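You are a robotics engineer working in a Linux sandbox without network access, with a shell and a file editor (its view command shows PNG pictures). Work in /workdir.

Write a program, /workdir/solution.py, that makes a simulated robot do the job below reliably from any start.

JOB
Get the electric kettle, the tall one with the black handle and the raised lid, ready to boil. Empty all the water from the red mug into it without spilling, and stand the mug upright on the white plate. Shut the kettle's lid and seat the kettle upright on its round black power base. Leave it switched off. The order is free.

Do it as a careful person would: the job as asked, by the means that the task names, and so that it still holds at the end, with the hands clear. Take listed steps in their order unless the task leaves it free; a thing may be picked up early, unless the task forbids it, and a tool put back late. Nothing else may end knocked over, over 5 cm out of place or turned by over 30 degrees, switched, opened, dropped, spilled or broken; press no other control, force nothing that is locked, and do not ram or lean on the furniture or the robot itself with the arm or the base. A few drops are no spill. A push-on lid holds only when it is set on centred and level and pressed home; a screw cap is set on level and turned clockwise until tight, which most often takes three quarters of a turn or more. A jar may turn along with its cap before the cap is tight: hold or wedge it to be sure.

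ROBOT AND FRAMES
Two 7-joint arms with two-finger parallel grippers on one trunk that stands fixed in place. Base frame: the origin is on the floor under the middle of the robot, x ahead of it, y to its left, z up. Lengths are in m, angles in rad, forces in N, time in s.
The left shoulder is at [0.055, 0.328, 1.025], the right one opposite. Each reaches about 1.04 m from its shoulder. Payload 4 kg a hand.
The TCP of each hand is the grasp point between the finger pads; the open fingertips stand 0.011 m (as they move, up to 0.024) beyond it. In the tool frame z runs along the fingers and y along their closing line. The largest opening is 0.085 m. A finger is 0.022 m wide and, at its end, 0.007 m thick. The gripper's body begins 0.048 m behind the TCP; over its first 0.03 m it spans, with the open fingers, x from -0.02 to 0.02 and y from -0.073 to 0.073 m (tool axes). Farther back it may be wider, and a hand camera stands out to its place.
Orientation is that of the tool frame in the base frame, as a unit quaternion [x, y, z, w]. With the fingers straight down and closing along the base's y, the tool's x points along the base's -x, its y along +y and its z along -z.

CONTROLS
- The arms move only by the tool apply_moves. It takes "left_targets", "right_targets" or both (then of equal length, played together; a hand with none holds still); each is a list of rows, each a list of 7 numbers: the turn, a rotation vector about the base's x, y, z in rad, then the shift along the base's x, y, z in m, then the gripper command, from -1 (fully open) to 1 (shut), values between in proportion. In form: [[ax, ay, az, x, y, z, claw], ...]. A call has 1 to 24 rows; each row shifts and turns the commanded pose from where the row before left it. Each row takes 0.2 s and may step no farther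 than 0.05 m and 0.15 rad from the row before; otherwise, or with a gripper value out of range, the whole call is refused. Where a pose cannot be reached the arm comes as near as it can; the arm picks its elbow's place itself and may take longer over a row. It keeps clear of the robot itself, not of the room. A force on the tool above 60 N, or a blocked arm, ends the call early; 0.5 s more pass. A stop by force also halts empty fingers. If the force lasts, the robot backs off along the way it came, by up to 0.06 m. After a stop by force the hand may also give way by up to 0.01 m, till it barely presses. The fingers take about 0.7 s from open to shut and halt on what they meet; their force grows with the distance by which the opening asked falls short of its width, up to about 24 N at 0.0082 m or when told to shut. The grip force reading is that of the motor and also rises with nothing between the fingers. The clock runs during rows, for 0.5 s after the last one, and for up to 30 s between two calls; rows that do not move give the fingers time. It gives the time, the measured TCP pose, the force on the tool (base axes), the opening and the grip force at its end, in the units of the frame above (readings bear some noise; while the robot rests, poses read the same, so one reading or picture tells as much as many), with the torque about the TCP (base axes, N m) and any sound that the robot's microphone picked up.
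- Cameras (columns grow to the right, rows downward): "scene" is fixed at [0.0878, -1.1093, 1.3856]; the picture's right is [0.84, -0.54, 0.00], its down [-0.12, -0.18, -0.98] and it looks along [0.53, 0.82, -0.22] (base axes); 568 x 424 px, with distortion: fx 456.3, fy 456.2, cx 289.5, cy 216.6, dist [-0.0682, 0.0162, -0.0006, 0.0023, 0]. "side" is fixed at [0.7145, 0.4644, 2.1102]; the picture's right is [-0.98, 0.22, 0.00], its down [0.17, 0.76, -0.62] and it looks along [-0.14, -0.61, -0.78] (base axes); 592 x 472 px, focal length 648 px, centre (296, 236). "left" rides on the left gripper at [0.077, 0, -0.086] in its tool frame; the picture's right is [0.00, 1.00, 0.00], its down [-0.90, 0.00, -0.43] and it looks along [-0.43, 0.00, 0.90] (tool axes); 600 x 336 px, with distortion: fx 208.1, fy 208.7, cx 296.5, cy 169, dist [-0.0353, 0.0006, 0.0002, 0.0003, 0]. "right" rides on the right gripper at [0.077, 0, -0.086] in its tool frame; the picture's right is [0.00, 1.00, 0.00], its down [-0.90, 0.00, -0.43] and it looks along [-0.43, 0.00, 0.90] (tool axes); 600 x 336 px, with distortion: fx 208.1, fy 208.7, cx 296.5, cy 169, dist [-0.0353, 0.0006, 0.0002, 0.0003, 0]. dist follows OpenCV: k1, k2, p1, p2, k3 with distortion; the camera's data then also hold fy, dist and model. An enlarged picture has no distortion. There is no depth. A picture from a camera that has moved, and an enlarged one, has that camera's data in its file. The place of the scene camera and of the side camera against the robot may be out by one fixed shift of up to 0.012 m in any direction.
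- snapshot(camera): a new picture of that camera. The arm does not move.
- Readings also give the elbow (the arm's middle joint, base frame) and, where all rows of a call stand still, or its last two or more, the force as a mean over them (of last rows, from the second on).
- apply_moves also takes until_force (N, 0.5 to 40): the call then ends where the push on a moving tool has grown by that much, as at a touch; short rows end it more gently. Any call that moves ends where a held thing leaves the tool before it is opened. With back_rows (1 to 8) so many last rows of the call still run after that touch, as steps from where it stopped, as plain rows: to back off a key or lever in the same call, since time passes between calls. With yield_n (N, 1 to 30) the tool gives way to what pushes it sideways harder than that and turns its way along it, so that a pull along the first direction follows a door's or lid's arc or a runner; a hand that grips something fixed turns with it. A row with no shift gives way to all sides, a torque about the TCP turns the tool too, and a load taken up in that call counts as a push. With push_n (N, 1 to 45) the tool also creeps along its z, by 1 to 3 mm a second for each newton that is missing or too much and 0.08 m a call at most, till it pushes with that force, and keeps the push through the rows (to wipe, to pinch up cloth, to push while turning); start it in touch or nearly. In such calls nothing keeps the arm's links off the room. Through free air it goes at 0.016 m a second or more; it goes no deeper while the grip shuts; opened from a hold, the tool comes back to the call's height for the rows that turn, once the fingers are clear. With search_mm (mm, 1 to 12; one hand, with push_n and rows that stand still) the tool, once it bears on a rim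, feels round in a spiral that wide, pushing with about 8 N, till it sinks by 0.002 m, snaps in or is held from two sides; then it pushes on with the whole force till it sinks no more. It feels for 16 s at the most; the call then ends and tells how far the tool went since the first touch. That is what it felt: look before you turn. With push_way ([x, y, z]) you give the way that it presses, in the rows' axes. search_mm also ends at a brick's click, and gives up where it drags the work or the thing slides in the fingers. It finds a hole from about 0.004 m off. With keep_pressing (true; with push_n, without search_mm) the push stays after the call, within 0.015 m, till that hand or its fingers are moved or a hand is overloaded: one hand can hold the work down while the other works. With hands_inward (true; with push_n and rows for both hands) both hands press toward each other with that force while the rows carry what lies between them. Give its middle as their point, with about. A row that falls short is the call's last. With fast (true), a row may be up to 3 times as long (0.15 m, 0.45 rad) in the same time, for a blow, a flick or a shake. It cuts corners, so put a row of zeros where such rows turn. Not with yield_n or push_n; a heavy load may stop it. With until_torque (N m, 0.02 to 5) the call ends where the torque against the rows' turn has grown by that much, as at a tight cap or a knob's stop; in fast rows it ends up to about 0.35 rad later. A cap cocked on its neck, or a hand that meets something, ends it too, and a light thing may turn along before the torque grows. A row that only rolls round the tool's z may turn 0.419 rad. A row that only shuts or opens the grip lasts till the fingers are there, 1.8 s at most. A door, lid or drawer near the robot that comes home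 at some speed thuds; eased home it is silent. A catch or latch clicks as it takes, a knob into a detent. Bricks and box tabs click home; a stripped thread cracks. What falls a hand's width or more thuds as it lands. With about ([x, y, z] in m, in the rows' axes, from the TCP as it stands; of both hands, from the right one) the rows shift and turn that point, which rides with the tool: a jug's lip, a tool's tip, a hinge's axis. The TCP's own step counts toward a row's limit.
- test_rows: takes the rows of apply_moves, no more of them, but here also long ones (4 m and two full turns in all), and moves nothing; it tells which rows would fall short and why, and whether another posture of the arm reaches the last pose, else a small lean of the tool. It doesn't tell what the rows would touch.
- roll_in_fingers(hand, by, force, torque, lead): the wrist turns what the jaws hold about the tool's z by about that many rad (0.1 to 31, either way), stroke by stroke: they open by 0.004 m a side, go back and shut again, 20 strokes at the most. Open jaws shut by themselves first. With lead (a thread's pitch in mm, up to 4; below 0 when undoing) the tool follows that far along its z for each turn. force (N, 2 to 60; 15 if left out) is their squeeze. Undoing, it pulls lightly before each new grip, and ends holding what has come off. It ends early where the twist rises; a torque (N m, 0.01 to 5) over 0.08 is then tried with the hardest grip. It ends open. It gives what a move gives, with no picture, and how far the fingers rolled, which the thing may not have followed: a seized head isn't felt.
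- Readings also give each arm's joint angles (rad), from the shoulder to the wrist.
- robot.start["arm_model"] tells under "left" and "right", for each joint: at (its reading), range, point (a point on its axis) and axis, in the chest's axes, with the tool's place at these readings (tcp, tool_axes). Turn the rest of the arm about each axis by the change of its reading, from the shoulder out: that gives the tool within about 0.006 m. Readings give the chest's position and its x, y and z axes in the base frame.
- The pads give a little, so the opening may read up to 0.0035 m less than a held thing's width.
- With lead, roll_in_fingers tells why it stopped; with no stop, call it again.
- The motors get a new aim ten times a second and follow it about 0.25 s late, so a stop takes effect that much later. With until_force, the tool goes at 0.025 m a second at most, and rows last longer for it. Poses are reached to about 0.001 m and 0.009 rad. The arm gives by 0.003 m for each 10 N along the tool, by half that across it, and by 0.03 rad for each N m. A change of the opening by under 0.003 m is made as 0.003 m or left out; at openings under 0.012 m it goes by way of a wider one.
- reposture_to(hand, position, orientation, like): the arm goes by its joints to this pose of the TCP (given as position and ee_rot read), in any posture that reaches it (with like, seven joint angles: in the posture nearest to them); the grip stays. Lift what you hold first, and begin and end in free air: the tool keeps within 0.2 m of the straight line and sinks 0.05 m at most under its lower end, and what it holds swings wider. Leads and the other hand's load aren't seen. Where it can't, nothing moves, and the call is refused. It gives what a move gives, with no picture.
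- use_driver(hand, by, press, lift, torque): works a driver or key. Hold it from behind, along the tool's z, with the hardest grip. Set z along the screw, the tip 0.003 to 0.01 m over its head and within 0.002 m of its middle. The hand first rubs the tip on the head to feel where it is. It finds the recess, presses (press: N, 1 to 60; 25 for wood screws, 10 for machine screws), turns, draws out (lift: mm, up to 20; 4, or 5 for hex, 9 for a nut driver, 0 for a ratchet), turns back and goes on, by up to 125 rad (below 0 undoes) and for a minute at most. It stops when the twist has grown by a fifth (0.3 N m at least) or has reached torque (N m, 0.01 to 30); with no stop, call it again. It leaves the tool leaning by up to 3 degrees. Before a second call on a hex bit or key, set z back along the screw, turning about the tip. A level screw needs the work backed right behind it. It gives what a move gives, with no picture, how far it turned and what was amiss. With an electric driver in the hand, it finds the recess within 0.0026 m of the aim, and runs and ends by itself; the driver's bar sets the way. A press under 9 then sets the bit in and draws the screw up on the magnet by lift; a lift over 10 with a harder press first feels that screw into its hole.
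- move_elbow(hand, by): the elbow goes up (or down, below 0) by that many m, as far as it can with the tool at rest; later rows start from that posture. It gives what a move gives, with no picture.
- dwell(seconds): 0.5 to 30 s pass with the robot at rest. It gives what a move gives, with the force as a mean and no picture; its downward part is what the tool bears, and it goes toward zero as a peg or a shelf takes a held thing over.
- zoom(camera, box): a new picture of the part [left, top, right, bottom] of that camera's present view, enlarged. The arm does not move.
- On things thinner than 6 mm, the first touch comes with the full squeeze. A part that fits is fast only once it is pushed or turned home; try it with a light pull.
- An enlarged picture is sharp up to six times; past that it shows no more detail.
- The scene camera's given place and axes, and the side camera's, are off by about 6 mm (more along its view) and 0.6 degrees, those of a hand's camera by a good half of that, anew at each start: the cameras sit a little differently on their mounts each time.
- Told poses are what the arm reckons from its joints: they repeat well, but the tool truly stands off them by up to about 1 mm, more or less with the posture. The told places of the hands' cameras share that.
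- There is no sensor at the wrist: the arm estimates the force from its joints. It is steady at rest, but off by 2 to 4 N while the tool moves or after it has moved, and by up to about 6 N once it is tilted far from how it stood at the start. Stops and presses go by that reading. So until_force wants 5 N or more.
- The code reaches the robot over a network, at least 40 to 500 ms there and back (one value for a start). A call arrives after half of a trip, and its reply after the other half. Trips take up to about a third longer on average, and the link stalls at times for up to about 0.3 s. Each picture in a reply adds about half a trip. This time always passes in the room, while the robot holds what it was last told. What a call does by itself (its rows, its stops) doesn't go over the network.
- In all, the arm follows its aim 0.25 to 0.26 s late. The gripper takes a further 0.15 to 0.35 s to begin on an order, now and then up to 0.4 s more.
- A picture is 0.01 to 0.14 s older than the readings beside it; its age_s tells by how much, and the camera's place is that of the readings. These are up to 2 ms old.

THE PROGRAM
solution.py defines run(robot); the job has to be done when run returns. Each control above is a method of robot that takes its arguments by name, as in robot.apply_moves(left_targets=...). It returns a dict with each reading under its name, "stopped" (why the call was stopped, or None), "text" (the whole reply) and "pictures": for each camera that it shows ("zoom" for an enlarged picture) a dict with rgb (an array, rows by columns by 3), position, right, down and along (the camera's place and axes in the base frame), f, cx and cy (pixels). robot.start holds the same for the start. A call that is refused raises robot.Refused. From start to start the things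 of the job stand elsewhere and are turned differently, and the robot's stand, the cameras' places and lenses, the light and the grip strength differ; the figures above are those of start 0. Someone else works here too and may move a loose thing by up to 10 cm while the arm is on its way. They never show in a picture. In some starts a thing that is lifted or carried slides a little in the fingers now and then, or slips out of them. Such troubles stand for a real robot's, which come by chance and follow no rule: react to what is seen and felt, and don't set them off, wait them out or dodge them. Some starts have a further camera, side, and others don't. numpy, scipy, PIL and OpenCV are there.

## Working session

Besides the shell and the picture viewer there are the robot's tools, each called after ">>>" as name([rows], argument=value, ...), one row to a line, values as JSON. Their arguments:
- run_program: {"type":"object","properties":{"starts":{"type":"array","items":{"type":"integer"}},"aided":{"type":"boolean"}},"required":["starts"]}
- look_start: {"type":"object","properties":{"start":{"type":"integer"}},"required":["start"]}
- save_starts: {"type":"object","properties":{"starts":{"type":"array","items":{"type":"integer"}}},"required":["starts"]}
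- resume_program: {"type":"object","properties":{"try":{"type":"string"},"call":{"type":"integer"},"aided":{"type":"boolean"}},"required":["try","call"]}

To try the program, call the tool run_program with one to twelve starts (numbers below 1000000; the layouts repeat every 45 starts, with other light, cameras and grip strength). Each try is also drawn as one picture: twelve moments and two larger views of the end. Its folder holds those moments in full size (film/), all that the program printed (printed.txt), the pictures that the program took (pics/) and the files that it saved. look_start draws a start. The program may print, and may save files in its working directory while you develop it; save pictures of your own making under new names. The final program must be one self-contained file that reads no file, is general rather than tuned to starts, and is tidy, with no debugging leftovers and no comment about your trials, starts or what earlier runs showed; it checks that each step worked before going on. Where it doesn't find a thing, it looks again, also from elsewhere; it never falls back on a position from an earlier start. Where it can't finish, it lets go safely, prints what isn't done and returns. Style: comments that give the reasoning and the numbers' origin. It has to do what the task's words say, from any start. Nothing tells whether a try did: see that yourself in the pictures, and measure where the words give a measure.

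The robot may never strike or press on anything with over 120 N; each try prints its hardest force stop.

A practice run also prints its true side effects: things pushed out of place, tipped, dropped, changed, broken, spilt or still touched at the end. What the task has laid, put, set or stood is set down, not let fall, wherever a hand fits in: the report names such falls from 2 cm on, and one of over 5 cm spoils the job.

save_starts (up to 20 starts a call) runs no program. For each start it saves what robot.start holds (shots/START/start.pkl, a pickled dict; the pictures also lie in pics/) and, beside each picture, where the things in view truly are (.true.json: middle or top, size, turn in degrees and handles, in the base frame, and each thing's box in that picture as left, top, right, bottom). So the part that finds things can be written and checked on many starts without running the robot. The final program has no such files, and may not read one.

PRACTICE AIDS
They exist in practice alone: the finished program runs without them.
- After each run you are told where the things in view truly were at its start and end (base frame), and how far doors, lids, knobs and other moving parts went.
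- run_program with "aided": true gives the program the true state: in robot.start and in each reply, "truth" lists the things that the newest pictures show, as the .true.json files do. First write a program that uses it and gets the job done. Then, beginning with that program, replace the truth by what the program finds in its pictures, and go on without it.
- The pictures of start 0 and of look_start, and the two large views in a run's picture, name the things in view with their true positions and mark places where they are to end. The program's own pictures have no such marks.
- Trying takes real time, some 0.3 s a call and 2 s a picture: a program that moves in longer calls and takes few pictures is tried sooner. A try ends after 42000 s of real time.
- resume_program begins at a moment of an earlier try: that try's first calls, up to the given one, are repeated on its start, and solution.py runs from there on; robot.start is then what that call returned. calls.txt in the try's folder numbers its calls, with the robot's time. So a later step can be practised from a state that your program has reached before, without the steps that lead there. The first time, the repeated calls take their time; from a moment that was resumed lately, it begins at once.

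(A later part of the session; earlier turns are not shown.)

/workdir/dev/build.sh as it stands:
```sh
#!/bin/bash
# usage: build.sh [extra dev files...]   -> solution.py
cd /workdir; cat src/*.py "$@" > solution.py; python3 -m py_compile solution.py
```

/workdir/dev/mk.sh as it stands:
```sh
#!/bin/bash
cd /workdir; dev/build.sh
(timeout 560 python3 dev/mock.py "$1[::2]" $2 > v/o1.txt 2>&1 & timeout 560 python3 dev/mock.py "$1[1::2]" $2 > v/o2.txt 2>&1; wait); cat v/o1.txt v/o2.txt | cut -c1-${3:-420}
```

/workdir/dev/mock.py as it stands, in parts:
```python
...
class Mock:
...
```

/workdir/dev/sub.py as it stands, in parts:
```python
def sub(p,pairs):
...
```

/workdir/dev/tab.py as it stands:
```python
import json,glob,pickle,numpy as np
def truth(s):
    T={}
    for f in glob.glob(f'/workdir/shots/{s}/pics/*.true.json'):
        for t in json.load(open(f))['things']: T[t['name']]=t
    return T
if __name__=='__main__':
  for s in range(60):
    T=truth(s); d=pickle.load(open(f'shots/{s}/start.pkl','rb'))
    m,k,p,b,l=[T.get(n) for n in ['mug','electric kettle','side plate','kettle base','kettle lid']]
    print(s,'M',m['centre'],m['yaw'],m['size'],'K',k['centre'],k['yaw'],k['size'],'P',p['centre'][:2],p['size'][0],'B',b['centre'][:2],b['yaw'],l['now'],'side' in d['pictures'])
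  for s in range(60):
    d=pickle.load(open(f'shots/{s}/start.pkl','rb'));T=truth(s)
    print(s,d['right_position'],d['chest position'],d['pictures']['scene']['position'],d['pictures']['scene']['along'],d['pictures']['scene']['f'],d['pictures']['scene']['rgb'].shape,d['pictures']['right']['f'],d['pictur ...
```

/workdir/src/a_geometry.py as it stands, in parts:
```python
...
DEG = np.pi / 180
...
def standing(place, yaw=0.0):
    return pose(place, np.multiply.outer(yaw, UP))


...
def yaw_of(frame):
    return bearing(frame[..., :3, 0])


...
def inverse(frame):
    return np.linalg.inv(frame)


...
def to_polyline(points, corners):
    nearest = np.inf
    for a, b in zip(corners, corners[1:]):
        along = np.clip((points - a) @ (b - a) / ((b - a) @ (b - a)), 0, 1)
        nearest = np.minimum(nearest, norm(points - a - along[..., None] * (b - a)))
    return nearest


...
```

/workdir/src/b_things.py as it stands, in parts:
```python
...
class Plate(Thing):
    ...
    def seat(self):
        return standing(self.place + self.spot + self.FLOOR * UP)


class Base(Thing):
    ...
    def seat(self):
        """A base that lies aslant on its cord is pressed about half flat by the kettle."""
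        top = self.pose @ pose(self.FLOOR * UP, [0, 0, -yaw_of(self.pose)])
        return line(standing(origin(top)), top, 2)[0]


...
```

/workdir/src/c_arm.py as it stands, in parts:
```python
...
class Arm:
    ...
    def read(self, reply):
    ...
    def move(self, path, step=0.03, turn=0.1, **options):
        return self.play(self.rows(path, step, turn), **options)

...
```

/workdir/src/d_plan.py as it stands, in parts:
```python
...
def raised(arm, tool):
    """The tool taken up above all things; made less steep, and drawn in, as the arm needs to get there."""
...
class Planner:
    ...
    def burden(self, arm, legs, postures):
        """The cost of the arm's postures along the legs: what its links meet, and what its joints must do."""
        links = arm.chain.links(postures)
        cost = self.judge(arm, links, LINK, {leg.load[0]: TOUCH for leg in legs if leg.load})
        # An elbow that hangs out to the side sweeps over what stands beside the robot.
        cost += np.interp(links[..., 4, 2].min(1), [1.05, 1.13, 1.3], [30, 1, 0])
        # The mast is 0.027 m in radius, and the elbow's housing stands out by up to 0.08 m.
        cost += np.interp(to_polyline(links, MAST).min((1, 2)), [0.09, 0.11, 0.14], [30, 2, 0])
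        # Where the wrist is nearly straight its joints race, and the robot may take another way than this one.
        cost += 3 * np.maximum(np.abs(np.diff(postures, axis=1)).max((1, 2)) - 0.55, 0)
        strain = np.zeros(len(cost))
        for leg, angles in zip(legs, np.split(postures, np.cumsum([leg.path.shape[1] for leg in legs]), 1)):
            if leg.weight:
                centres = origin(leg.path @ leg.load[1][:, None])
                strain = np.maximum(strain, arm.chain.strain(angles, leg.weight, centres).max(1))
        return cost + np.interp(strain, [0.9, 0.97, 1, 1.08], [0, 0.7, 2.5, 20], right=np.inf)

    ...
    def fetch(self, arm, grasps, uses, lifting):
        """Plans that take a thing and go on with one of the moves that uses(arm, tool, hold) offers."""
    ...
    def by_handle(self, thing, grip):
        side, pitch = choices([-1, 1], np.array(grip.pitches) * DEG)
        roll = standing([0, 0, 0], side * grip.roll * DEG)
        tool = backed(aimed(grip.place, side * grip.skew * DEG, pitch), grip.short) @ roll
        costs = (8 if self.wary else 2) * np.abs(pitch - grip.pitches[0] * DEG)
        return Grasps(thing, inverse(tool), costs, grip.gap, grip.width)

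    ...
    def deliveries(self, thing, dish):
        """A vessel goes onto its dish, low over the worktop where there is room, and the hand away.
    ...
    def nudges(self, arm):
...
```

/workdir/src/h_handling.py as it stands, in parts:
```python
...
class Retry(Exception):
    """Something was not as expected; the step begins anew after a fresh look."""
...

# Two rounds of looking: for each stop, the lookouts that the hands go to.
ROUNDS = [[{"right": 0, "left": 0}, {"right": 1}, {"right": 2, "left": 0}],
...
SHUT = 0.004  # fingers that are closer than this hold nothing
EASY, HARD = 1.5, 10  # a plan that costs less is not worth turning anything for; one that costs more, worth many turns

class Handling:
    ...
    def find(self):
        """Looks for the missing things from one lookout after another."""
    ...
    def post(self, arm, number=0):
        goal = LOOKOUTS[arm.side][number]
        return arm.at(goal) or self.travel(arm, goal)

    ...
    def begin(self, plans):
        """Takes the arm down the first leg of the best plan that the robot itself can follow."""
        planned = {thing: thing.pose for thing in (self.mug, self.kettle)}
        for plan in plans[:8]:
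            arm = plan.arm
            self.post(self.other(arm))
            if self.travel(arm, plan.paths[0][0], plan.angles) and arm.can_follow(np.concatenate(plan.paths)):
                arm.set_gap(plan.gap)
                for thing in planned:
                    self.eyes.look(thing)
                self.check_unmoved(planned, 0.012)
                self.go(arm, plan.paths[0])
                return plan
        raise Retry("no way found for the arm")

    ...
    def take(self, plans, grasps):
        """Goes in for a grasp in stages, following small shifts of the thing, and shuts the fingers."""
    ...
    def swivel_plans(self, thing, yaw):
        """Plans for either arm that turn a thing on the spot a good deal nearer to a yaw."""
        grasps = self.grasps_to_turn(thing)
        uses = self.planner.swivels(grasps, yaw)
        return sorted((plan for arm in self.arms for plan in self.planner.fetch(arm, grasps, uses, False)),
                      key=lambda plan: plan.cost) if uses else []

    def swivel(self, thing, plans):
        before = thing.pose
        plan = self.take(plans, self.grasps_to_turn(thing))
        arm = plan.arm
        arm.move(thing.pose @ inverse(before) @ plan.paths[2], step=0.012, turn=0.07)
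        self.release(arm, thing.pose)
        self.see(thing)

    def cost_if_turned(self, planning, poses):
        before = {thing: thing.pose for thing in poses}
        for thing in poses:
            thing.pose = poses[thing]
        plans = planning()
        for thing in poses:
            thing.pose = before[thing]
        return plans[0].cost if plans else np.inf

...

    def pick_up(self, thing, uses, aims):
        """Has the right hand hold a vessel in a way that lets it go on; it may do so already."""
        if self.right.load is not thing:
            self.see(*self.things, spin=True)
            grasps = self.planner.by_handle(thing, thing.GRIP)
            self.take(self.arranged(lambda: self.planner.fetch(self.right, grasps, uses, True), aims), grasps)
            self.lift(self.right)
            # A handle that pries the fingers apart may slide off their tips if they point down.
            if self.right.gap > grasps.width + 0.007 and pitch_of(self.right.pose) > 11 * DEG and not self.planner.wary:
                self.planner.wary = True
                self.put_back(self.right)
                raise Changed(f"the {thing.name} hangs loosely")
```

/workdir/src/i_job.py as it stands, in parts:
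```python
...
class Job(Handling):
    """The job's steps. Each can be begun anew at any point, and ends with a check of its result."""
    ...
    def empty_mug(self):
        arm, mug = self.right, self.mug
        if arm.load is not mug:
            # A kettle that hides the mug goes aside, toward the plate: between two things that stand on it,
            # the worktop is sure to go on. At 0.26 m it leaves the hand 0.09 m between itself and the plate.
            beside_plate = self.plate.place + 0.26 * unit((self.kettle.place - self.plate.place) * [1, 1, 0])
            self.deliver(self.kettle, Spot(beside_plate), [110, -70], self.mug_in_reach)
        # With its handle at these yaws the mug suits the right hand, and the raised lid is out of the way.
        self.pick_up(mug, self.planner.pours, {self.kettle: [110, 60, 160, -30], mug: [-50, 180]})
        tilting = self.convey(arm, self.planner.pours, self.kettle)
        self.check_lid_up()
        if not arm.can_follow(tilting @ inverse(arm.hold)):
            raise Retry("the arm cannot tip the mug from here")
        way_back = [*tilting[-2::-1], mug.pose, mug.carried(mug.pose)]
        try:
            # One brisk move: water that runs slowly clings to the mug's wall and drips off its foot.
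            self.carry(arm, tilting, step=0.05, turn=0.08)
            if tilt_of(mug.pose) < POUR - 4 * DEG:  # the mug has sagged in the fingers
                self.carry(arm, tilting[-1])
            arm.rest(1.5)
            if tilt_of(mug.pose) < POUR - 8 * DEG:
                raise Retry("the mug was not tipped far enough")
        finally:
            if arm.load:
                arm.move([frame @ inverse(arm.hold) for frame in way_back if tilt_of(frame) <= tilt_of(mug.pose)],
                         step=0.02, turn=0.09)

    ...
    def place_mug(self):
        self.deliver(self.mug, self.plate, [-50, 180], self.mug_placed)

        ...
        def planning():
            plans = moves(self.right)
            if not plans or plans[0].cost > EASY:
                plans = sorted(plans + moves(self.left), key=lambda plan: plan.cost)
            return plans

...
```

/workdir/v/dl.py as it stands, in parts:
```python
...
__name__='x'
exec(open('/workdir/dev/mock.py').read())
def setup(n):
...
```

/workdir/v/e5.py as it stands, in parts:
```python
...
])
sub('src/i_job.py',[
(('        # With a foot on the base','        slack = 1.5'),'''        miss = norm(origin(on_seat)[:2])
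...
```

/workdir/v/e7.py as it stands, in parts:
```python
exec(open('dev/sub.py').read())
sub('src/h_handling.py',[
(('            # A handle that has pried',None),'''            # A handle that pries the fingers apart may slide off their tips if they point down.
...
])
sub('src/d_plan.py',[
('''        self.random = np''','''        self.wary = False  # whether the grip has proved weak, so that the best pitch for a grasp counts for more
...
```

```bash
cd /workdir && cat dev/mock.py | head -150; grep -n "begin\|plan\|swivel\|RETRY\|go_on" runs/026_start39/out.txt | head -30
```

```text
import sys,pickle,time,glob,os,traceback
os.environ.setdefault('OMP_NUM_THREADS','1'); os.environ.setdefault('OPENBLAS_NUM_THREADS','1')
sys.path.insert(0,'/workdir/dev')
exec(compile(''.join(open(f).read() for f in sorted(glob.glob('/workdir/src/*.py'))),'/workdir/solution.py','exec'))
from lay import layout
np.set_printoptions(precision=3,suppress=True,linewidth=170)
class Refused(Exception): pass
class Mock:
    Refused=Refused
    def __init__(s,n,seed=0,jit=0,move=False):
        s.start=pickle.load(open(f'/workdir/shots/{n}/start.pkl','rb')); s.rng=np.random.default_rng(seed*100+n); L=layout(n)
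        s.T=m,k,p,b=Mug(),Kettle(),Plate(),Base(); s.m,s.k,s.p,s.b=s.T
        m.pose=standing(L['M'],L['my']+(s.rng.uniform(-3.2,3.2) if jit else 0)); k.pose=standing(L['K'],L['ky']+(s.rng.uniform(-3.2,3.2) if jit else 0)); p.pose=standing([*L['P'][:2],.92]); b.pose=standing([*L['B'][:2],.92])
        if jit:
            while s.clash(m) or s.clash(k): m.pose=standing(L['M'],s.rng.uniform(-3.2,3.2)); k.pose=standing(L['K'],s.rng.uniform(-3.2,3.2))
        s.A={x:Arm(s,x) for x in('right','left')}; s.t=0; s.log=[]; s.held={}; s.press=0; s.latched=False; s.poured=0; s.hits={}; s.move=move; s.calls=0; s.rep=0; s.tq=0; s.ez=2; s.L=L
    def clash(s,t,room=.004):
        h=placed_spheres(t.hull(),t.pose) if t.HANDLE is not None else spheres(t.place+circle(t.RADIUS-.005,.01,24),.005)
        return any((o.distance(h[:,:3])-h[:,3]).min()<room for o in s.T if o is not t)
    def reply(s,text='',stopped=None):
        r=dict(text=text,stopped=stopped,time=s.t); s.calls+=1
        for x,a in s.A.items():
            r.update({x+'_position':origin(a.pose),x+'_ee_rot':Rotation.from_matrix(a.pose[:3,:3]).as_quat(),x+'_joint angles':a.angles,x+'_ft_force':[0,0,s.press-(s.held[x][0].WEIGHT if x in s.held and s.held[x][0].bottom(s.held[x][0].pose)>s.floor(s.held[x][0])+.001 else 0)],x+'_finger_gap':a.gap})
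        return r
    def floor(s,t):
        for d in (s.p,s.b):
            if norm((t.place-d.place)[:2])<d.RADIUS-.02: return origin(d.seat())[2]
        return COUNTER
    def check(s,x):
        a=s.A[x]; s.ez=min(s.ez,a.chain.links(a.angles)[4,2]); h=a.hull(); ld=s.held.get(x)
        for t in s.T:
            if ld and ld[0] is t: continue
            d=(t.distance(h[:,:3])-h[:,3]).min()
            if d<-.002 and not (t is s.k and a.gap<.002): s.hit('hand-'+t.name,d)
            if ld:
                g=placed_spheres(ld[0].hull(),ld[0].pose); d=(t.distance(g[:,:3])-g[:,3]).min()
                if d<-.001 and not (t in(s.p,s.b) and s.floor(ld[0])>COUNTER): s.hit(ld[0].name+'-'+t.name,d)
    def hit(s,w,d): w=w+'@'+s.stage; s.hits[w]=min(s.hits.get(w,0),round(d*1000))
    def disturb(s):
        t=s.T[s.rng.integers(4)]
        if any(h[0] is t for h in s.held.values()) or (t is s.p and s.floor(s.m)>COUNTER) or (t is s.b and s.floor(s.k)>COUNTER): return
        old=t.pose; o=s.L['o']
        for _ in range(50):
            t.pose=shifted(old,s.rng.uniform(.04,.1)*heading(s.rng.uniform(0,6.3)))
            if not s.clash(t,.01) and o[0]-.15+t.RADIUS*.8<t.place[0]<o[0]+.44-t.RADIUS and s.floor(t)==(COUNTER if t.HANDLE is not None else s.floor(t)) and all((t.distance(a.hull()[:,:3])-a.hull()[:,3]).min()>.05 for a in s.A.values()):
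                s.move=False; s.log.append('MOVED '+t.name); return
        t.pose=old
    def apply_moves(s,until_force=None,**k):
        (key,rows),=k.items(); x=key.split('_')[0]; a=s.A[x]; cmd=a.pose; text=''; s.t+=.7; assert 1<=len(rows)<=24
        if s.move and s.t>25 and s.rng.random()<.06: s.disturb()
        for r in rows:
            r=np.array(r); assert norm(r[:3])<=.15 and norm(r[3:6])<=.05,r
            s.t+=max(.2,norm(r[3:6])/.025 if until_force else 0); new=shifted(turned(cmd,origin(cmd),r[:3]),r[3:6]); gap=(1-r[6])/2*OPEN
            tip=apply(new,np.array([[0,0,fingertip(0)]]))[0]
            if a.gap<.002 and s.k.lid>.5 and s.k.distance(tip[None])[0]<.004 and tip[2]>1.15: s.k.lid=3*DEG
            if a.gap<.002 and s.b.overlaps(s.p) and s.b.distance(tip[None])[0]<.012: s.b.pose=standing(s.p.place+.181*unit(s.b.place-s.p.place)); s.log.append('SHOVED')
            knob=apply(s.k.pose@s.k.lid_frame(),Kettle.KNOB[None])[0]
            if a.gap<.002 and s.k.lid<.5 and norm((tip-knob)[:2])<.015 and tip[2]<knob[2]+.004 and r[5]<0:
                if until_force: return s.reply('','force')
                s.press+=4
                if s.press>20 and not s.latched: s.latched=True; text+='\nheard: click'; s.k.lid=0
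                continue
            if r[5]>0: s.press=0
            cmd=new; q,e=a.chain.solve(a.angles[None],cmd,8); a.angles=q[0]; a.pose=cmd if e[0]<.004 else a.chain.forward(q)[0][0]
            if x not in s.held and gap<a.gap-.003 and gap<.001:
                for t in (s.m,s.k):
                    if to_polyline(apply(inverse(t.pose),origin(a.pose)[None]),t.HANDLE)[0]<.014: s.held[x]=[t,inverse(a.pose)@t.pose,s.rng.uniform(2,20 if t is s.m else 7)*DEG,0]; a.gap=t.GRIP.width if t is s.m or abs((a.pose[:3,1])[2])>.25 else .026
                if x not in s.held and norm((origin(a.pose)-s.m.place)[:2])<.01 and a.pose[2,3]<1.02: s.held[x]=[s.m,inverse(a.pose)@s.m.pose,0,0]; a.gap=.078
            if x in s.held and gap>a.gap:
                t=s.held.pop(x)[0]; fall=t.bottom(t.pose)-s.floor(t)
                if fall>.004 or tilt_of(t.pose)>.1: s.log.append('FALL %s %.3f %.0f'%(t.name,fall,tilt_of(t.pose)/DEG))
                t.pose=standing([*t.place[:2],s.floor(t)],yaw_of(t.pose))
            if x not in s.held: a.gap=gap
            else:
                H=s.held[x]; t=H[0]
                if t is s.k and a.gap>.03:
                    if len(H)<5: H+=[0,np.array([s.rng.uniform(-14,-8),0,s.rng.uniform(11,15)])*DEG*np.sign(H[1][2,1])/50]
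                    while H[4]<50 and np.sign(H[1][2,1])*(a.pose@H[1])[2,1]>(.015+.0004*H[4]): H[4]+=1; H[1]=H[1]@turned(np.eye(4),t.GRIP.place,H[5])
                def at(sag):
                    f=a.pose@H[1]; return turned(f,origin(a.pose),-sag*f[:3,1])
                while H[3]<H[2] and t.bottom(at(H[3]+.005))>s.floor(t): H[3]+=.005
                while H[3]>0 and t.bottom(at(H[3]))<s.floor(t) and tilt_of(at(H[3]-.005))<tilt_of(at(H[3])): H[3]-=.005
                t.pose=at(H[3])
                if t is s.k and t.bottom(t.pose)>s.floor(t)+.005: s.tq=max(s.tq,a.chain.strain(a.angles[None],17,apply(t.pose,np.array([[.01,0,.08]])))[0])
                if t is s.m:
                    lip=apply(t.pose,circle(.039,.095,36)); lip=lip[lip[:,2].argmin()]; over=norm((lip-s.k.place)[:2])
                    if tilt_of(t.pose)>max(s.poured,25*DEG):
                        s.poured=tilt_of(t.pose)
                        if over>.035: s.log.append('SPILL %.3f %.0f'%(over,s.poured/DEG))
                if t.bottom(t.pose)<s.floor(t)-.002:
                    if until_force: return s.reply('','force')
                    s.hit('floor',t.bottom(t.pose)-s.floor(t))
            s.check(x)
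        return s.reply(text)
    def dwell(s,seconds): s.t+=seconds; return s.reply()
    def test_rows(s,**k):
        (key,rows),=k.items(); a=s.A[key.split('_')[0]]; cmd=a.pose; P=[]; assert len(rows)<=24
        for r in rows: cmd=shifted(turned(cmd,origin(cmd),r[:3]),r[3:6]); P.append(cmd)
        q=a.angles[None]
        for g in P:
            q,e=a.chain.solve(q,g,12)
            if e[0]>.004: return s.reply('would fall short')
        return s.reply()
    def reposture_to(s,hand,position,orientation,like):
        a=s.A[hand]; g=pose(position,Rotation.from_quat(orientation).as_rotvec()); q,e=a.chain.solve(np.array(like)[None],g,30); s.t+=8; s.rep+=1
        if e[0]>.004: raise Refused()
        a.angles,a.pose=q[0],g; return s.reply()
class Eyes:
    def __init__(s,robot,arms,things): s.r,s.arms,s.things=robot,arms,things; s.hands={a:a for a in arms}
    def hunt(s,t): pass
    def glance(s,c): s.r.t+=3
    def calibrate(s): s.r.t+=8
    def identify(s,t): return s.look(t)
    def look(s,t,spin=False):
        T=s.r.T[s.things.index(t)]; t.pose=shifted(T.pose,s.r.rng.normal(size=3)*[.0007,.0007,0]); s.r.t+=1.5
        for a in s.arms:
            if a.load is t: a.hold=inverse(a.pose)@t.pose
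        return True
    def lid_raised(s): s.things[1].lid=Kettle.RAISED if s.r.k.lid>.5 else 0; return s.things[1].lid>0
def wrapped(cls,name,r):
    f=getattr(cls,name)
    def g(s,*a,**k):
        old=R.stage; R.stage=name
        if name=='swivel': y=yaw_of(a[0].pose)
        try:
            out=f(s,*a,**k)
            if name=='swivel': R.log.append('%s:%s %d>%d'%(a[1][0].arm.side[0],a[0].name[:3],y/DEG,yaw_of(a[0].pose)/DEG))
            if name=='arranged': R.log.append('c%.1f'%out[0].cost if out else 'c-')
            return out
        finally: R.stage=old
    setattr(cls,name,g)
for n in ('swivel','arranged','take','lift','convey','set_down','release','back_out','rise','travel','empty_mug','shut_lid','put_back'): wrapped(Job,n,None)
_go=Planner.go_on
def go_on(s,arm,uses):
    p=_go(s,arm,uses); R.log.append('g%.1f'%p[0].cost if p else 'g-'); return p
Planner.go_on=go_on
_init=Retry.__init__
Retry.__init__=lambda s,m:(R.log.append('RETRY(%s)'%m),_init(s,m))[1]
if __name__=='__main__':
  seed=int(sys.argv[2]) if len(sys.argv)>2 else 0
  for n in eval(sys.argv[1]):
    R=Mock(n,seed,jit=seed>0,move=seed>1); R.stage=''; t0=time.time(); my,ky=yaw_of(R.m.pose)/DEG,yaw_of(R.k.pose)/DEG
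    import io,contextlib; o=io.StringIO()
    try:
        with contextlib.redirect_stdout(o): run(R)
    except Exception: print(traceback.format_exc()[-700:])
    ok=R.latched and R.poured>100*DEG and norm((R.m.place-R.p.place)[:2])<.03 and norm((R.k.place-R.b.place)[:2])<.008
    print('%2d %s m%d k%d t%.0f+%.0f rep%d d%.2f tq%.2f ez%.2f'%(n,'ok ' if ok else 'BAD',my,ky,R.t,time.time()-t0,R.rep,norm((R.b.place-R.A['right'].chain.shoulder)[:2]),R.tq,R.ez),' '.join(R.log),R.hits or '','' if ok else o.getvalue().strip(),flush=True)
15:   30 [66/57] swivel kettle 
16:   30 [66/57] begin 
17:   30 [66/57]    plan right cost 4.9 az 4 pitch 40
27:  131 [108/85] swivel mug 
28:  131 [108/85] begin 
29:  131 [108/85]    plan right cost 1.2 az -92 pitch 89
39:  187 [151/113] begin 
40:  187 [151/113]    plan right cost 6.1 az 49 pitch 35
49:  229 [184/137]    go_on 4.3
61:  265 [224/169]    go_on 5.2
82:  294 [285/218] begin 
83:  294 [285/218]    plan right cost 1.8 az 75 pitch 25
88:  312 [304/231] begin 
89:  312 [304/231]    plan right cost 0.2 az 30 pitch 65
103:  329 [351/267] begin 
104:  329 [351/267]    plan right cost 3.3 az 88 pitch 22
112:  368 [378/286]    go_on 2.2
119:  385 [402/306] RETRY the kettle has slid in the fingers [ -1.  -1. -14.] 0.0388
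122:  385 [402/306]    go_on 0.0
```

```bash
cd /workdir && cat > v/l39.py <<'E'
import sys; sys.argv=['x']
src=open('/workdir/dev/mock.py').read().replace("if __name__=='__main__':","if False:")
exec(src)
import os
n=int(os.environ.get('N',39))
R=Mock(n); R.stage=''
J=Job(R); J.find(); 
for a in J.arms: a.move(raised(a,a.pose))
J.post(J.right); J.post(J.left)
print('mug',J.mug.place,'kettle',J.kettle.place,'plate',J.plate.place,'base',J.base.place)
g=J.planner.by_handle(J.mug,J.mug.GRIP)
M0=MAST.copy()
for ky in (-89,-10,-120,-30,60,110,160):
    row=[]
    for my in (-89,-50,180):
        J.kettle.pose=standing(J.kettle.place,ky*DEG); J.mug.pose=standing(J.mug.place,my*DEG)
        c=[]
        for m in (M0,M0-[1,0,0]):
            MAST=m; p=J.planner.fetch(J.right,g,J.planner.pours,True); c.append('%.1f'%p[0].cost if p else '-')
        row.append('m%d:%s'%(my,'/'.join(c)))
    print(ky,*row,flush=True)
E
timeout 550 python3 v/l39.py
```

```text
mug [ 0.457 -0.073  0.92 ] kettle [0.579 0.019 0.92 ] plate [ 0.509 -0.325  0.92 ] base [ 0.756 -0.326  0.92 ]
-89 m-89:-/- m-50:-/- m180:-/-
-10 m-89:-/- m-50:37.5/7.5 m180:-/-
-120 m-89:-/- m-50:-/- m180:-/-
-30 m-89:-/- m-50:-/- m180:-/-
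60 m-89:-/- m-50:3.2/3.2 m180:-/-
110 m-89:-/- m-50:3.6/3.6 m180:-/-
160 m-89:-/- m-50:4.2/3.9 m180:-/-
```

```bash
cd /workdir && python3 - <<'E'
s=open('v/l39.py').read()
s=s[:s.index('for ky in')]+'''
for ky,my in ((-89,-89),(-10,-89),(-10,-50),(-30,-50),(10,-50)):
  J.kettle.pose=standing(J.kettle.place,ky*DEG); J.mug.pose=standing(J.mug.place,my*DEG)
  for m in (M0,M0-[1,0,0]):
    MAST=m; row=[]
    for y in (110,60,160,-30):
        P=J.swivel_plans(J.kettle,y*DEG)
        for side in ('right','left'):
            p=next((p for p in P if p.arm.side==side),None)
            if p: row.append('%d:%s>%d(%.1f)'%(y,side[0],yaw_of(p.paths[2][-1]@inverse(p.paths[1][-1])@J.kettle.pose)/DEG,p.cost))
    print(ky,my,*row,flush=True)
'''
open('v/l39b.py','w').write(s)
E
timeout 550 python3 v/l39b.py
```

```text
mug [ 0.457 -0.073  0.92 ] kettle [0.579 0.019 0.92 ] plate [ 0.509 -0.325  0.92 ] base [ 0.756 -0.326  0.92 ]
-89 -89 110:r>-9(7.7) 110:l>-119(8.3) 60:r>-10(5.0) 60:l>-70(8.3) 160:r>-110(5.5) 160:l>-120(5.7) -30:r>-30(1.0) -30:l>-70(3.6)
-89 -89 110:r>-9(7.7) 110:l>-119(8.3) 60:r>-10(5.0) 60:l>-70(8.3) 160:r>-110(5.5) 160:l>-120(5.7) -30:r>-30(1.0) -30:l>-70(3.6)
-10 -89 160:r>-119(6.9) -30:r>-29(2.0)
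-10 -89 160:r>-119(6.9) -30:r>-29(2.0)
-10 -50 160:r>-119(6.9) -30:r>-29(2.0)
-10 -50 160:r>-119(6.9) -30:r>-29(2.0)
-30 -50 110:r>-9(7.5) 60:r>-9(4.8) 160:r>-110(6.5)
-30 -50 110:r>-9(7.5) 60:r>-9(4.8) 160:r>-110(6.5)
10 -50
10 -50
```

```bash
cd /workdir && python3 - <<'E'
exec(open('dev/sub.py').read())
sub('src/d_plan.py',[("""        # The mast is 0.027 m in radius, and the elbow's housing stands out by up to 0.08 m.
        cost += np.interp(to_polyline(links, MAST).min((1, 2)), [0.09, 0.11, 0.14], [30, 2, 0])
""","""        # The mast is 0.027 m in radius and the elbow's housing stands out by 0.08 m; the robot dodges it only a little.
        cost += np.interp(to_polyline(links, MAST).min((1, 2)), [0.03, 0.1, 0.14], [20, 2, 0])
""")])
sub('src/h_handling.py',[
(("    def cost_if_turned(self","    def pick_up(self"),'''    def supposing(self, poses, planning):
        """The plans that there would be with things at other poses."""
        before = {thing: thing.pose for thing in poses}
        for thing in poses:
            thing.pose = poses[thing]
        plans = planning()
        for thing in poses:
            thing.pose = before[thing]
        return plans

    def turn_options(self, thing, yaws, most):
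        """What up to so many swivels toward each yaw would achieve."""
        for yaw in np.array(yaws) * DEG:
            turn = Turn(thing, thing.pose, 0, None)
            for _ in range(most):
                plans = self.supposing({thing: turn.pose}, lambda: self.swivel_plans(thing, yaw))
                if not plans:
                    break
                reached = plans[0].paths[2][-1] @ inverse(plans[0].paths[1][-1]) @ turn.pose
                turn = Turn(thing, reached, turn.effort + 1 + plans[0].cost / 2, turn.plans or plans)
                yield turn

    def arranged(self, planning, aims):
        """The plans for a step, after turning vessels toward some of their aims if that is worth it."""
        plans = planning()
        for _ in range(5):
            least, chosen = plans[0].cost if plans else np.inf, None
            if least < EASY:
                break
            options = [[None, *self.turn_options(thing, yaws, 3 if least > HARD else 1)] for thing, yaws in aims.items()]
            mixes = [[turn for turn in mix if turn] for mix in product(*options)][1:]
            efforts = [sum(turn.effort for turn in mix) for mix in mixes]
            for effort, mix in sorted(zip(efforts, mixes), key=lambda pair: pair[0]):
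                if effort < least - 0.3:
                    found = self.supposing({turn.thing: turn.pose for turn in mix}, planning)
                    if found and effort + found[0].cost < least:
                        least, chosen = effort + found[0].cost, mix[0]
            if not chosen:
                break
            self.swivel(chosen.thing, chosen.plans)
            plans = planning()
        return plans

'''),
("""EASY, HARD = 1.5, 10  #""","""# A way to turn a vessel on the spot: the pose that it leaves, its cost, and the plans for its first swivel.
Turn = namedtuple("Turn", "thing pose effort plans")
EASY, HARD = 1.5, 10  #"""),
('''# Two rounds of looking''','''class NoWay(Retry):
    """The arm cannot get at a thing where it stands."""


# Two rounds of looking'''),
('raise Retry("no way found for the arm")','raise NoWay("no way found for the arm")'),
])
sub('src/i_job.py',[("""        # With its handle at these yaws the mug suits the right hand, and the raised lid is out of the way.
        self.pick_up(mug, self.planner.pours, {self.kettle: [110, 60, 160, -30], mug: [-50, 180]})
""","""        try:
            # With its handle at these yaws the mug suits the right hand, and the raised lid is out of the way.
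            self.pick_up(mug, self.planner.pours, {self.kettle: [110, 60, 160, -30], mug: [-50, 180]})
        except NoWay:
            self.place_mug()  # on the plate it has room all round, and it leaves the kettle free to be turned
            raise
""")])
E
cat dev/sub.py; sed -n '/def supposing/,/def pick_up/p' src/h_handling.py | tail -8; dev/mk.sh "[39,8,84,129]" "" 400
```

```text
def sub(p,pairs):
    s=open(p).read()
    for a,b in pairs:
        if isinstance(a,tuple):
            i=s.index(a[0]); j=s.index(a[1],i) if a[1] else len(s); s=s[:i]+b+s[j:]
        else:
            assert s.count(a)==1,(p,a,s.count(a)); s=s.replace(a,b)
    open(p,'w').write(s)
                        least, chosen = effort + found[0].cost, mix[0]
            if not chosen:
                break
            self.swivel(chosen.thing, chosen.plans)
            plans = planning()
        return plans

    def pick_up(self, thing, uses, aims):
39 ok  m-89 k-89 t364+65 rep4 d0.70 tq0.97 ez1.11 r:ket -89>-10 r:mug -89>-50 c27.3 g24.6 g15.7 c1.4 c0.2 c3.1 g2.0  
84 ok  m-89 k-89 t400+75 rep4 d0.69 tq0.90 ez1.12 r:ket -89>-10 r:mug -89>-50 c27.9 g25.9 g23.1 c1.4 c0.2 r:ket -10>-70 c1.9 g0.7  
 8 ok  m-138 k5 t494+92 rep7 d0.86 tq1.02 ez1.14 r:mug -138>-49 c4.9 g2.2 g- RETRY(no way found to carry it on) c3.0 g2.6 c2.0 c0.6 l:ket 5>70 r:ket 70>-180 c3.0 g1.8  
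129 ok  m-89 k-89 t366+64 rep4 d0.70 tq0.96 ez1.11 r:ket -89>-10 r:mug -89>-50 c27.6 g26.6 g18.3 c1.4 c0.2 c3.1 g2.3  
```

```bash
cd /workdir && python3 - <<'E'
exec(open('dev/sub.py').read())
sub('src/h_handling.py',[
('''    def arranged(self, planning, aims):
        """The plans for a step, after turning vessels toward some of their aims if that is worth it."""''',
'''    def arranged(self, planning, aims, limit=np.inf):
        """The plans for a step, after turning vessels toward some of their aims if that is worth it.

        There are none if turns and step together would cost more than the limit.
        """'''),
("""            options = [[None, *self.turn_options(thing, yaws, 3 if least > HARD else 1)] for thing, yaws in aims.items()]
""","""            most = 3 if least > HARD else 1
            options = [[None, *self.turn_options(thing, yaws, most)] for thing, yaws in aims.items()]
"""),
("""            if not chosen:
                break
            self.swivel(chosen""","""            if least > limit:
                return []
            if not chosen:
                break
            self.swivel(chosen"""),
("def pick_up(self, thing, uses, aims):","def pick_up(self, thing, uses, aims, limit=np.inf):"),
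("""            self.take(self.arranged(lambda: self.planner.fetch(self.right, grasps, uses, True), aims), grasps)
""","""            plans = self.arranged(lambda: self.planner.fetch(self.right, grasps, uses, True), aims, limit)
            self.take(plans, grasps)
""")])
sub('src/i_job.py',[(("        try:\n            # With its handle","        except NoWay"),"""        # With its handle at these yaws the mug suits the right hand, and the raised lid is out of the way.
        aims = {self.kettle: [110, 60, 160, -30], mug: [-50, 180]}
        try:
            self.pick_up(mug, self.planner.pours, aims, np.inf if mug in self.placed else 2 * HARD)
""")])
E
dev/mk.sh "[39,37,84,129,25,26]" "" 400
```

```text
39 ok  m-89 k-89 t447+87 rep3 d0.70 tq0.96 ez1.19 r:ket -89>-10 c- RETRY(no way found for the arm) r:mug -89>-50 c2.5 g1.8 c6.3 g5.4 g2.5 c1.7 c0.2 c2.8 g2.0  
84 ok  m-89 k-89 t439+79 rep3 d0.69 tq0.97 ez1.18 r:ket -89>-10 c- RETRY(no way found for the arm) r:mug -89>-50 c2.4 g1.8 c6.4 g4.8 g2.6 c1.7 c0.2 c2.9 g2.1  
25 ok  m88 k-88 t294+19 rep3 d0.74 tq0.90 ez1.35 c3.2 g1.6 g7.7 c0.5 c0.2 c2.0 g0.9  
37 ok  m94 k96 t460+39 rep6 d0.84 tq1.00 ez1.26 c2.1 g0.9 r:ket 59>159 c2.3 g1.7 g- RETRY(no way found to carry it on) c7.5 g6.3 c0.6 c0.2 c2.3 g0.7  
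129 ok  m-89 k-89 t446+84 rep3 d0.70 tq0.97 ez1.18 r:ket -89>-10 c- RETRY(no way found for the arm) r:mug -89>-50 c2.4 g2.9 c6.0 g4.3 g2.2 c1.7 c0.2 c2.8 g2.2  
26 ok  m42 k-87 t299+18 rep4 d0.73 tq0.90 ez1.30 c3.6 g2.1 g7.1 c0.6 c0.2 c1.8 g0.6  
```

```bash
cd /workdir && dev/build.sh && (timeout 3000 python3 dev/mock.py "range(0,45)[::2]" 1 > v/o1.txt 2>&1 & timeout 3000 python3 dev/mock.py "range(0,45)[1::2]" 1 > v/o2.txt 2>&1; wait); cat v/o1.txt v/o2.txt | cut -c1-230 > v/o.txt; grep -c " ok " v/o.txt; grep "BAD\|RETRY\|{\|FALL\|SPILL\|Error" v/o.txt
```

```text
Still running in the background as job /tmp/bash_jobs.1000/36992b1d194d (pid 13943).
```

```bash
cat /tmp/bash_jobs.1000/36992b1d194d/stdout; cd /workdir; awk '{print $1,$2,$5}' v/o.txt | tr '\n' ';'
```

```text
41
38 BAD m-147 k3 t232+15 rep0 d0.66 tq0.00 ez1.29 r:mug -147>-179 c3.1 g2.3 g1.3 c- RETRY(no way found for the arm) c- RETRY(no way found for the arm) c- RETRY(no way found for the arm) c- RETRY(no way found for the arm) c- RETRY(n
11 BAD m111 k-8 t239+20 rep2 d0.77 tq0.00 ez1.29 r:mug 111>179 c2.8 g2.0 g2.6 c- RETRY(no way found for the arm) c- RETRY(no way found for the arm) c- RETRY(no way found for the arm) c- RETRY(no way found for the arm) c- RETRY(no 
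37 BAD m-26 k45 t509+132 rep2 d0.84 tq0.88 ez1.13 c1.6 g0.6 c- RETRY(no way found for the arm) c- RETRY(no way found for the arm) c- RETRY(no way found for the arm) c- RETRY(no way found for the arm) c- RETRY(no way found for the 
39 ok  m-120 k-61 t521+118 rep4 d0.70 tq0.86 ez1.22 r:ket -61>-10 c- RETRY(no way found for the arm) r:mug -120>-49 c2.7 g1.7 r:ket -10>-130 l:ket -130>-170 c4.5 g2.6 g2.1 c0.6 c0.2 c1.2 g0.2  
41 BAD m105 k2 t198+13 rep1 d0.88 tq0.00 ez1.28 c2.0 g1.1 g0.6 c- RETRY(no way found for the arm) c- RETRY(no way found for the arm) c- RETRY(no way found for the arm) c- RETRY(no way found for the arm) c- RETRY(no way found for t
0 ok t372+41;2 ok t324+43;4 ok t325+15;6 ok t377+50;8 ok t384+53;10 ok t342+24;12 ok t326+38;14 ok t415+74;16 ok t376+36;18 ok t284+24;20 ok t328+35;22 ok t362+28;24 ok t326+36;26 ok t377+29;28 ok t381+40;30 ok t320+16;32 ok t349+24;34 ok t334+33;36 ok t386+25;38 BAD t232+15;40 ok t389+31;42 ok t377+47;44 ok t424+65;1 ok t363+53;3 ok t389+35;5 ok t331+36;7 ok t291+18;9 ok t374+32;11 BAD t239+20;13 ok t370+38;15 ok t332+38;17 ok t332+11;19 ok t340+37;21 ok t336+59;23 ok t286+22;25 ok t359+74;27 ok t336+28;29 ok t375+54;31 ok t348+26;33 ok t324+42;35 ok t381+27;37 BAD t509+132;39 ok t521+118;41 BAD t198+13;43 ok t345+35;
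```

```bash
cd /workdir && grep BAD v/o1.txt v/o2.txt | sed 's/\(c- RETRY(no way found for the arm) \)\+/.../' | cut -c1-400; cat > v/l38.py <<'E'
import sys; sys.argv=['x']
src=open('/workdir/dev/mock.py').read().replace("if __name__=='__main__':","if False:")
exec(src)
for n in (38,11,41):
    R=Mock(n,1,jit=1); R.stage=''
    J=Job(R); J.find()
    for a in J.arms: a.move(raised(a,a.pose))
    J.post(J.right); J.post(J.left)
    J.mug.pose=J.plate.seat()
    print(n,'kettle',J.kettle.place,yaw_of(J.kettle.pose)/DEG,'plate',J.plate.place,'base',J.base.place)
    print('  nudges',[ (a.side,(lambda p:p and round(p[0].cost,1))(J.planner.nudges(a))) for a in J.arms])
    row=[]
    for y in (110,180,-90,-30):
        P=J.swivel_plans(J.kettle,y*DEG)
        for side in ('right','left'):
            p=next((p for p in P if p.arm.side==side),None)
            if p: row.append('%d:%s>%d(%.1f)'%(y,side[0],yaw_of(p.paths[2][-1]@inverse(p.paths[1][-1])@J.kettle.pose)/DEG,p.cost))
    print('  ',*row)
    g=J.planner.by_handle(J.kettle,J.kettle.GRIP); p=J.planner.fetch(J.right,g,J.planner.deliveries(J.kettle,J.base),True); print('   deliver',p and p[0].cost,flush=True)
E
timeout 550 python3 v/l38.py; python3 dev/lay.py | awk '{print}' | cut -c1-120
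```

```text
v/o1.txt:38 BAD m-147 k3 t232+15 rep0 d0.66 tq0.00 ez1.29 r:mug -147>-179 c3.1 g2.3 g1.3 ... Not done: g, seat kettle (no way found for the arm).
v/o2.txt:11 BAD m111 k-8 t239+20 rep2 d0.77 tq0.00 ez1.29 r:mug 111>179 c2.8 g2.0 g2.6 ... Not done: g, seat kettle (no way found for the arm).
v/o2.txt:37 BAD m-26 k45 t509+132 rep2 d0.84 tq0.88 ez1.13 c1.6 g0.6 ...r:mug -26>-100 c- RETRY(no way found for the arm) c- RETRY(no way found for the arm) c- RETRY(no way found for the arm) c- RETRY(no way found for the arm) c- RETRY(no way found for the arm) c- RETRY(no way found for the arm) c- RETRY(no way found for the arm) c- RETRY(no way found for the arm) c- RETRY(no way found for the arm
v/o2.txt:41 BAD m105 k2 t198+13 rep1 d0.88 tq0.00 ez1.28 c2.0 g1.1 g0.6 ... Not done: g, seat kettle (no way found for the arm).
38 kettle [ 0.593 -0.007  0.92 ] 3.661736754710915 plate [ 0.614 -0.582  0.92 ] base [ 0.721 -0.26   0.92 ]
  nudges [('right', []), ('left', [])]
  
   deliver []
11 kettle [ 0.659 -0.021  0.92 ] -8.264160985338457 plate [ 0.551 -0.467  0.92 ] base [ 0.839 -0.335  0.92 ]
  nudges [('right', []), ('left', [])]
  
   deliver []
41 kettle [0.669 0.018 0.92 ] 2.3796181356523065 plate [ 0.654 -0.366  0.92 ] base [ 0.937 -0.309  0.92 ]
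  nudges [('right', []), ('left', [])]
  
   deliver []
0 o ( 0.60  0.12) M ( 0.51 -0.27) 126 K ( 0.66 -0.08) -170 P ( 0.57 -0.51) B ( 0.83 -0.57) 0
1 o ( 0.55  0.17) M ( 0.48 -0.20) -165 K ( 0.57 -0.03) -167 P ( 0.51 -0.39) B ( 0.71 -0.41) 6
2 o ( 0.60  0.17) M ( 0.53 -0.17) -28 K ( 0.57  0.01) 153 P ( 0.56 -0.47) B ( 0.68 -0.61) 0
3 o ( 0.55  0.17) M ( 0.47 -0.21) -20 K ( 0.64 -0.00) 162 P ( 0.50 -0.47) B ( 0.76 -0.49) 0
4 o ( 0.60  0.12) M ( 0.57 -0.23) -84 K ( 0.55 -0.06) 23 P ( 0.57 -0.56) B ( 0.79 -0.35) 0
5 o ( 0.70  0.22) M ( 0.62 -0.14) -86 K ( 0.61  0.03) 80 P ( 0.64 -0.39) B ( 0.94 -0.39) 0
6 o ( 0.60  0.12) M ( 0.53 -0.27) -6 K ( 0.57 -0.05) 20 P ( 0.53 -0.46) B ( 0.77 -0.61) 0
7 o ( 0.55  0.07) M ( 0.47 -0.39) -141 K ( 0.58 -0.12) 73 P ( 0.52 -0.62) B ( 0.73 -0.36) 171
8 o ( 0.50 -0.08) M ( 0.47 -0.46) -138 K ( 0.48 -0.26) 5 P ( 0.44 -0.73) B ( 0.76 -0.83) 0
9 o ( 0.60  0.17) M ( 0.50 -0.26) 3 K ( 0.59  0.02) -105 P ( 0.56 -0.51) B ( 0.80 -0.38) 0
10 o ( 0.60  0.17) M ( 0.50 -0.19) 25 K ( 0.60 -0.03) 14 P ( 0.55 -0.50) B ( 0.79 -0.52) 0
11 o ( 0.60  0.17) M ( 0.51 -0.19) -122 K ( 0.66 -0.02) 113 P ( 0.55 -0.47) B ( 0.84 -0.33) 0
12 o ( 0.60  0.17) M ( 0.52 -0.21) 14 K ( 0.60  0.02) 159 P ( 0.56 -0.48) B ( 0.81 -0.52) 0
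13 o ( 0.55  0.12) M ( 0.53 -0.24) -95 K ( 0.55 -0.00) -94 P ( 0.51 -0.52) B ( 0.71 -0.39) 5
14 o ( 0.60  0.17) M ( 0.55 -0.24) 147 K ( 0.56 -0.01) 159 P ( 0.60 -0.44) B ( 0.93 -0.56) 0
15 o ( 0.55  0.17) M ( 0.44 -0.25) 90 K ( 0.62 -0.02) 123 P ( 0.48 -0.48) B ( 0.77 -0.33) 9
16 o ( 0.60  0.12) M ( 0.56 -0.28) 108 K ( 0.57 -0.07) 124 P ( 0.55 -0.46) B ( 0.80 -0.53) 0
17 o ( 0.60  0.17) M ( 0.52 -0.23) -62 K ( 0.64 -0.02) 140 P ( 0.56 -0.49) B ( 0.83 -0.56) 0
18 o ( 0.70  0.22) M ( 0.59 -0.27) 49 K ( 0.62 -0.02) 9 P ( 0.71 -0.49) B ( 0.84 -0.25) 5
19 o ( 0.60  0.12) M ( 0.53 -0.29) -5 K ( 0.58 -0.05) -45 P ( 0.55 -0.52) B ( 0.88 -0.63) 0
20 o ( 0.60  0.17) M ( 0.56 -0.30) 70 K ( 0.55  0.01) -7 P ( 0.58 -0.53) B ( 0.77 -0.38) 3
21 o ( 0.55  0.12) M ( 0.50 -0.31) 175 K ( 0.59 -0.00) -83 P ( 0.57 -0.55) B ( 0.91 -0.60) 0
22 o ( 0.70  0.22) M ( 0.67 -0.17) 78 K ( 0.64  0.02) 78 P ( 0.62 -0.34) B ( 0.89 -0.39) 0
23 o ( 0.60  0.12) M ( 0.54 -0.38) 129 K ( 0.62 -0.01) -107 P ( 0.65 -0.60) B ( 0.81 -0.40) 177
24 o ( 0.55  0.12) M ( 0.47 -0.28) 103 K ( 0.59 -0.08) 29 P ( 0.51 -0.58) B ( 0.80 -0.62) 0
25 o ( 0.55  0.17) M ( 0.46 -0.03) 88 K ( 0.60  0.01) -88 P ( 0.52 -0.49) B ( 0.79 -0.51) 0
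26 o ( 0.55  0.17) M ( 0.49 -0.23) 42 K ( 0.58  0.04) -87 P ( 0.50 -0.49) B ( 0.76 -0.55) 0
27 o ( 0.55  0.17) M ( 0.49 -0.22) 102 K ( 0.62  0.01) 172 P ( 0.52 -0.52) B ( 0.72 -0.47) 0
28 o ( 0.70  0.22) M ( 0.58 -0.17) 20 K ( 0.66  0.03) 74 P ( 0.65 -0.36) B ( 0.91 -0.50) 2
29 o ( 0.60  0.02) M ( 0.50 -0.36) 65 K ( 0.55 -0.11) -16 P ( 0.55 -0.64) B ( 0.80 -0.49) 0
30 o ( 0.70  0.22) M ( 0.68 -0.12) -99 K ( 0.64  0.07) -10 P ( 0.64 -0.41) B ( 0.89 -0.44) 1
31 o ( 0.70  0.22) M ( 0.60 -0.19) -14 K ( 0.65  0.09) -96 P ( 0.65 -0.40) B ( 0.90 -0.37) 2
32 o ( 0.60  0.12) M ( 0.53 -0.23) -90 K ( 0.57 -0.09) -174 P ( 0.57 -0.43) B ( 0.79 -0.50) 0
33 o ( 0.55  0.17) M ( 0.45 -0.20) 50 K ( 0.62  0.03) -173 P ( 0.50 -0.51) B ( 0.79 -0.55) 0
34 o ( 0.70  0.22) M ( 0.64 -0.19) -16 K ( 0.67  0.03) 138 P ( 0.64 -0.49) B ( 0.93 -0.38) 0
35 o ( 0.60  0.12) M ( 0.53 -0.26) 34 K ( 0.56 -0.09) 88 P ( 0.55 -0.46) B ( 0.83 -0.54) 0
36 o ( 0.70  0.22) M ( 0.66 -0.19) 131 K ( 0.65  0.07) -119 P ( 0.68 -0.48) B ( 0.82 -0.45) 10
37 o ( 0.65 -0.03) M ( 0.71 -0.21) 94 K ( 0.57 -0.22) 96 P ( 0.61 -0.66) B ( 0.90 -0.47) 0
38 o ( 0.55  0.12) M ( 0.48 -0.28) -174 K ( 0.59 -0.01) -101 P ( 0.61 -0.58) B ( 0.72 -0.26) 169
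39 o ( 0.55  0.17) M ( 0.46 -0.07) -90 K ( 0.58  0.02) -90 P ( 0.51 -0.33) B ( 0.76 -0.33) 10
40 o ( 0.70  0.22) M ( 0.62 -0.14) -82 K ( 0.62  0.04) -24 P ( 0.65 -0.39) B ( 0.88 -0.36) 0
41 o ( 0.70  0.22) M ( 0.60 -0.16) 19 K ( 0.67  0.02) -180 P ( 0.65 -0.37) B ( 0.94 -0.31) 0
42 o ( 0.55  0.07) M ( 0.51 -0.33) -162 K ( 0.53 -0.13) 39 P ( 0.52 -0.52) B ( 0.74 -0.58) 0
43 o ( 0.60  0.12) M ( 0.55 -0.23) 8 K ( 0.61 -0.04) 166 P ( 0.56 -0.50) B ( 0.84 -0.54) 0
44 o ( 0.60  0.12) M ( 0.53 -0.23) -90 K ( 0.63 -0.08) 47 P ( 0.55 -0.44) B ( 0.79 -0.52) 1
```

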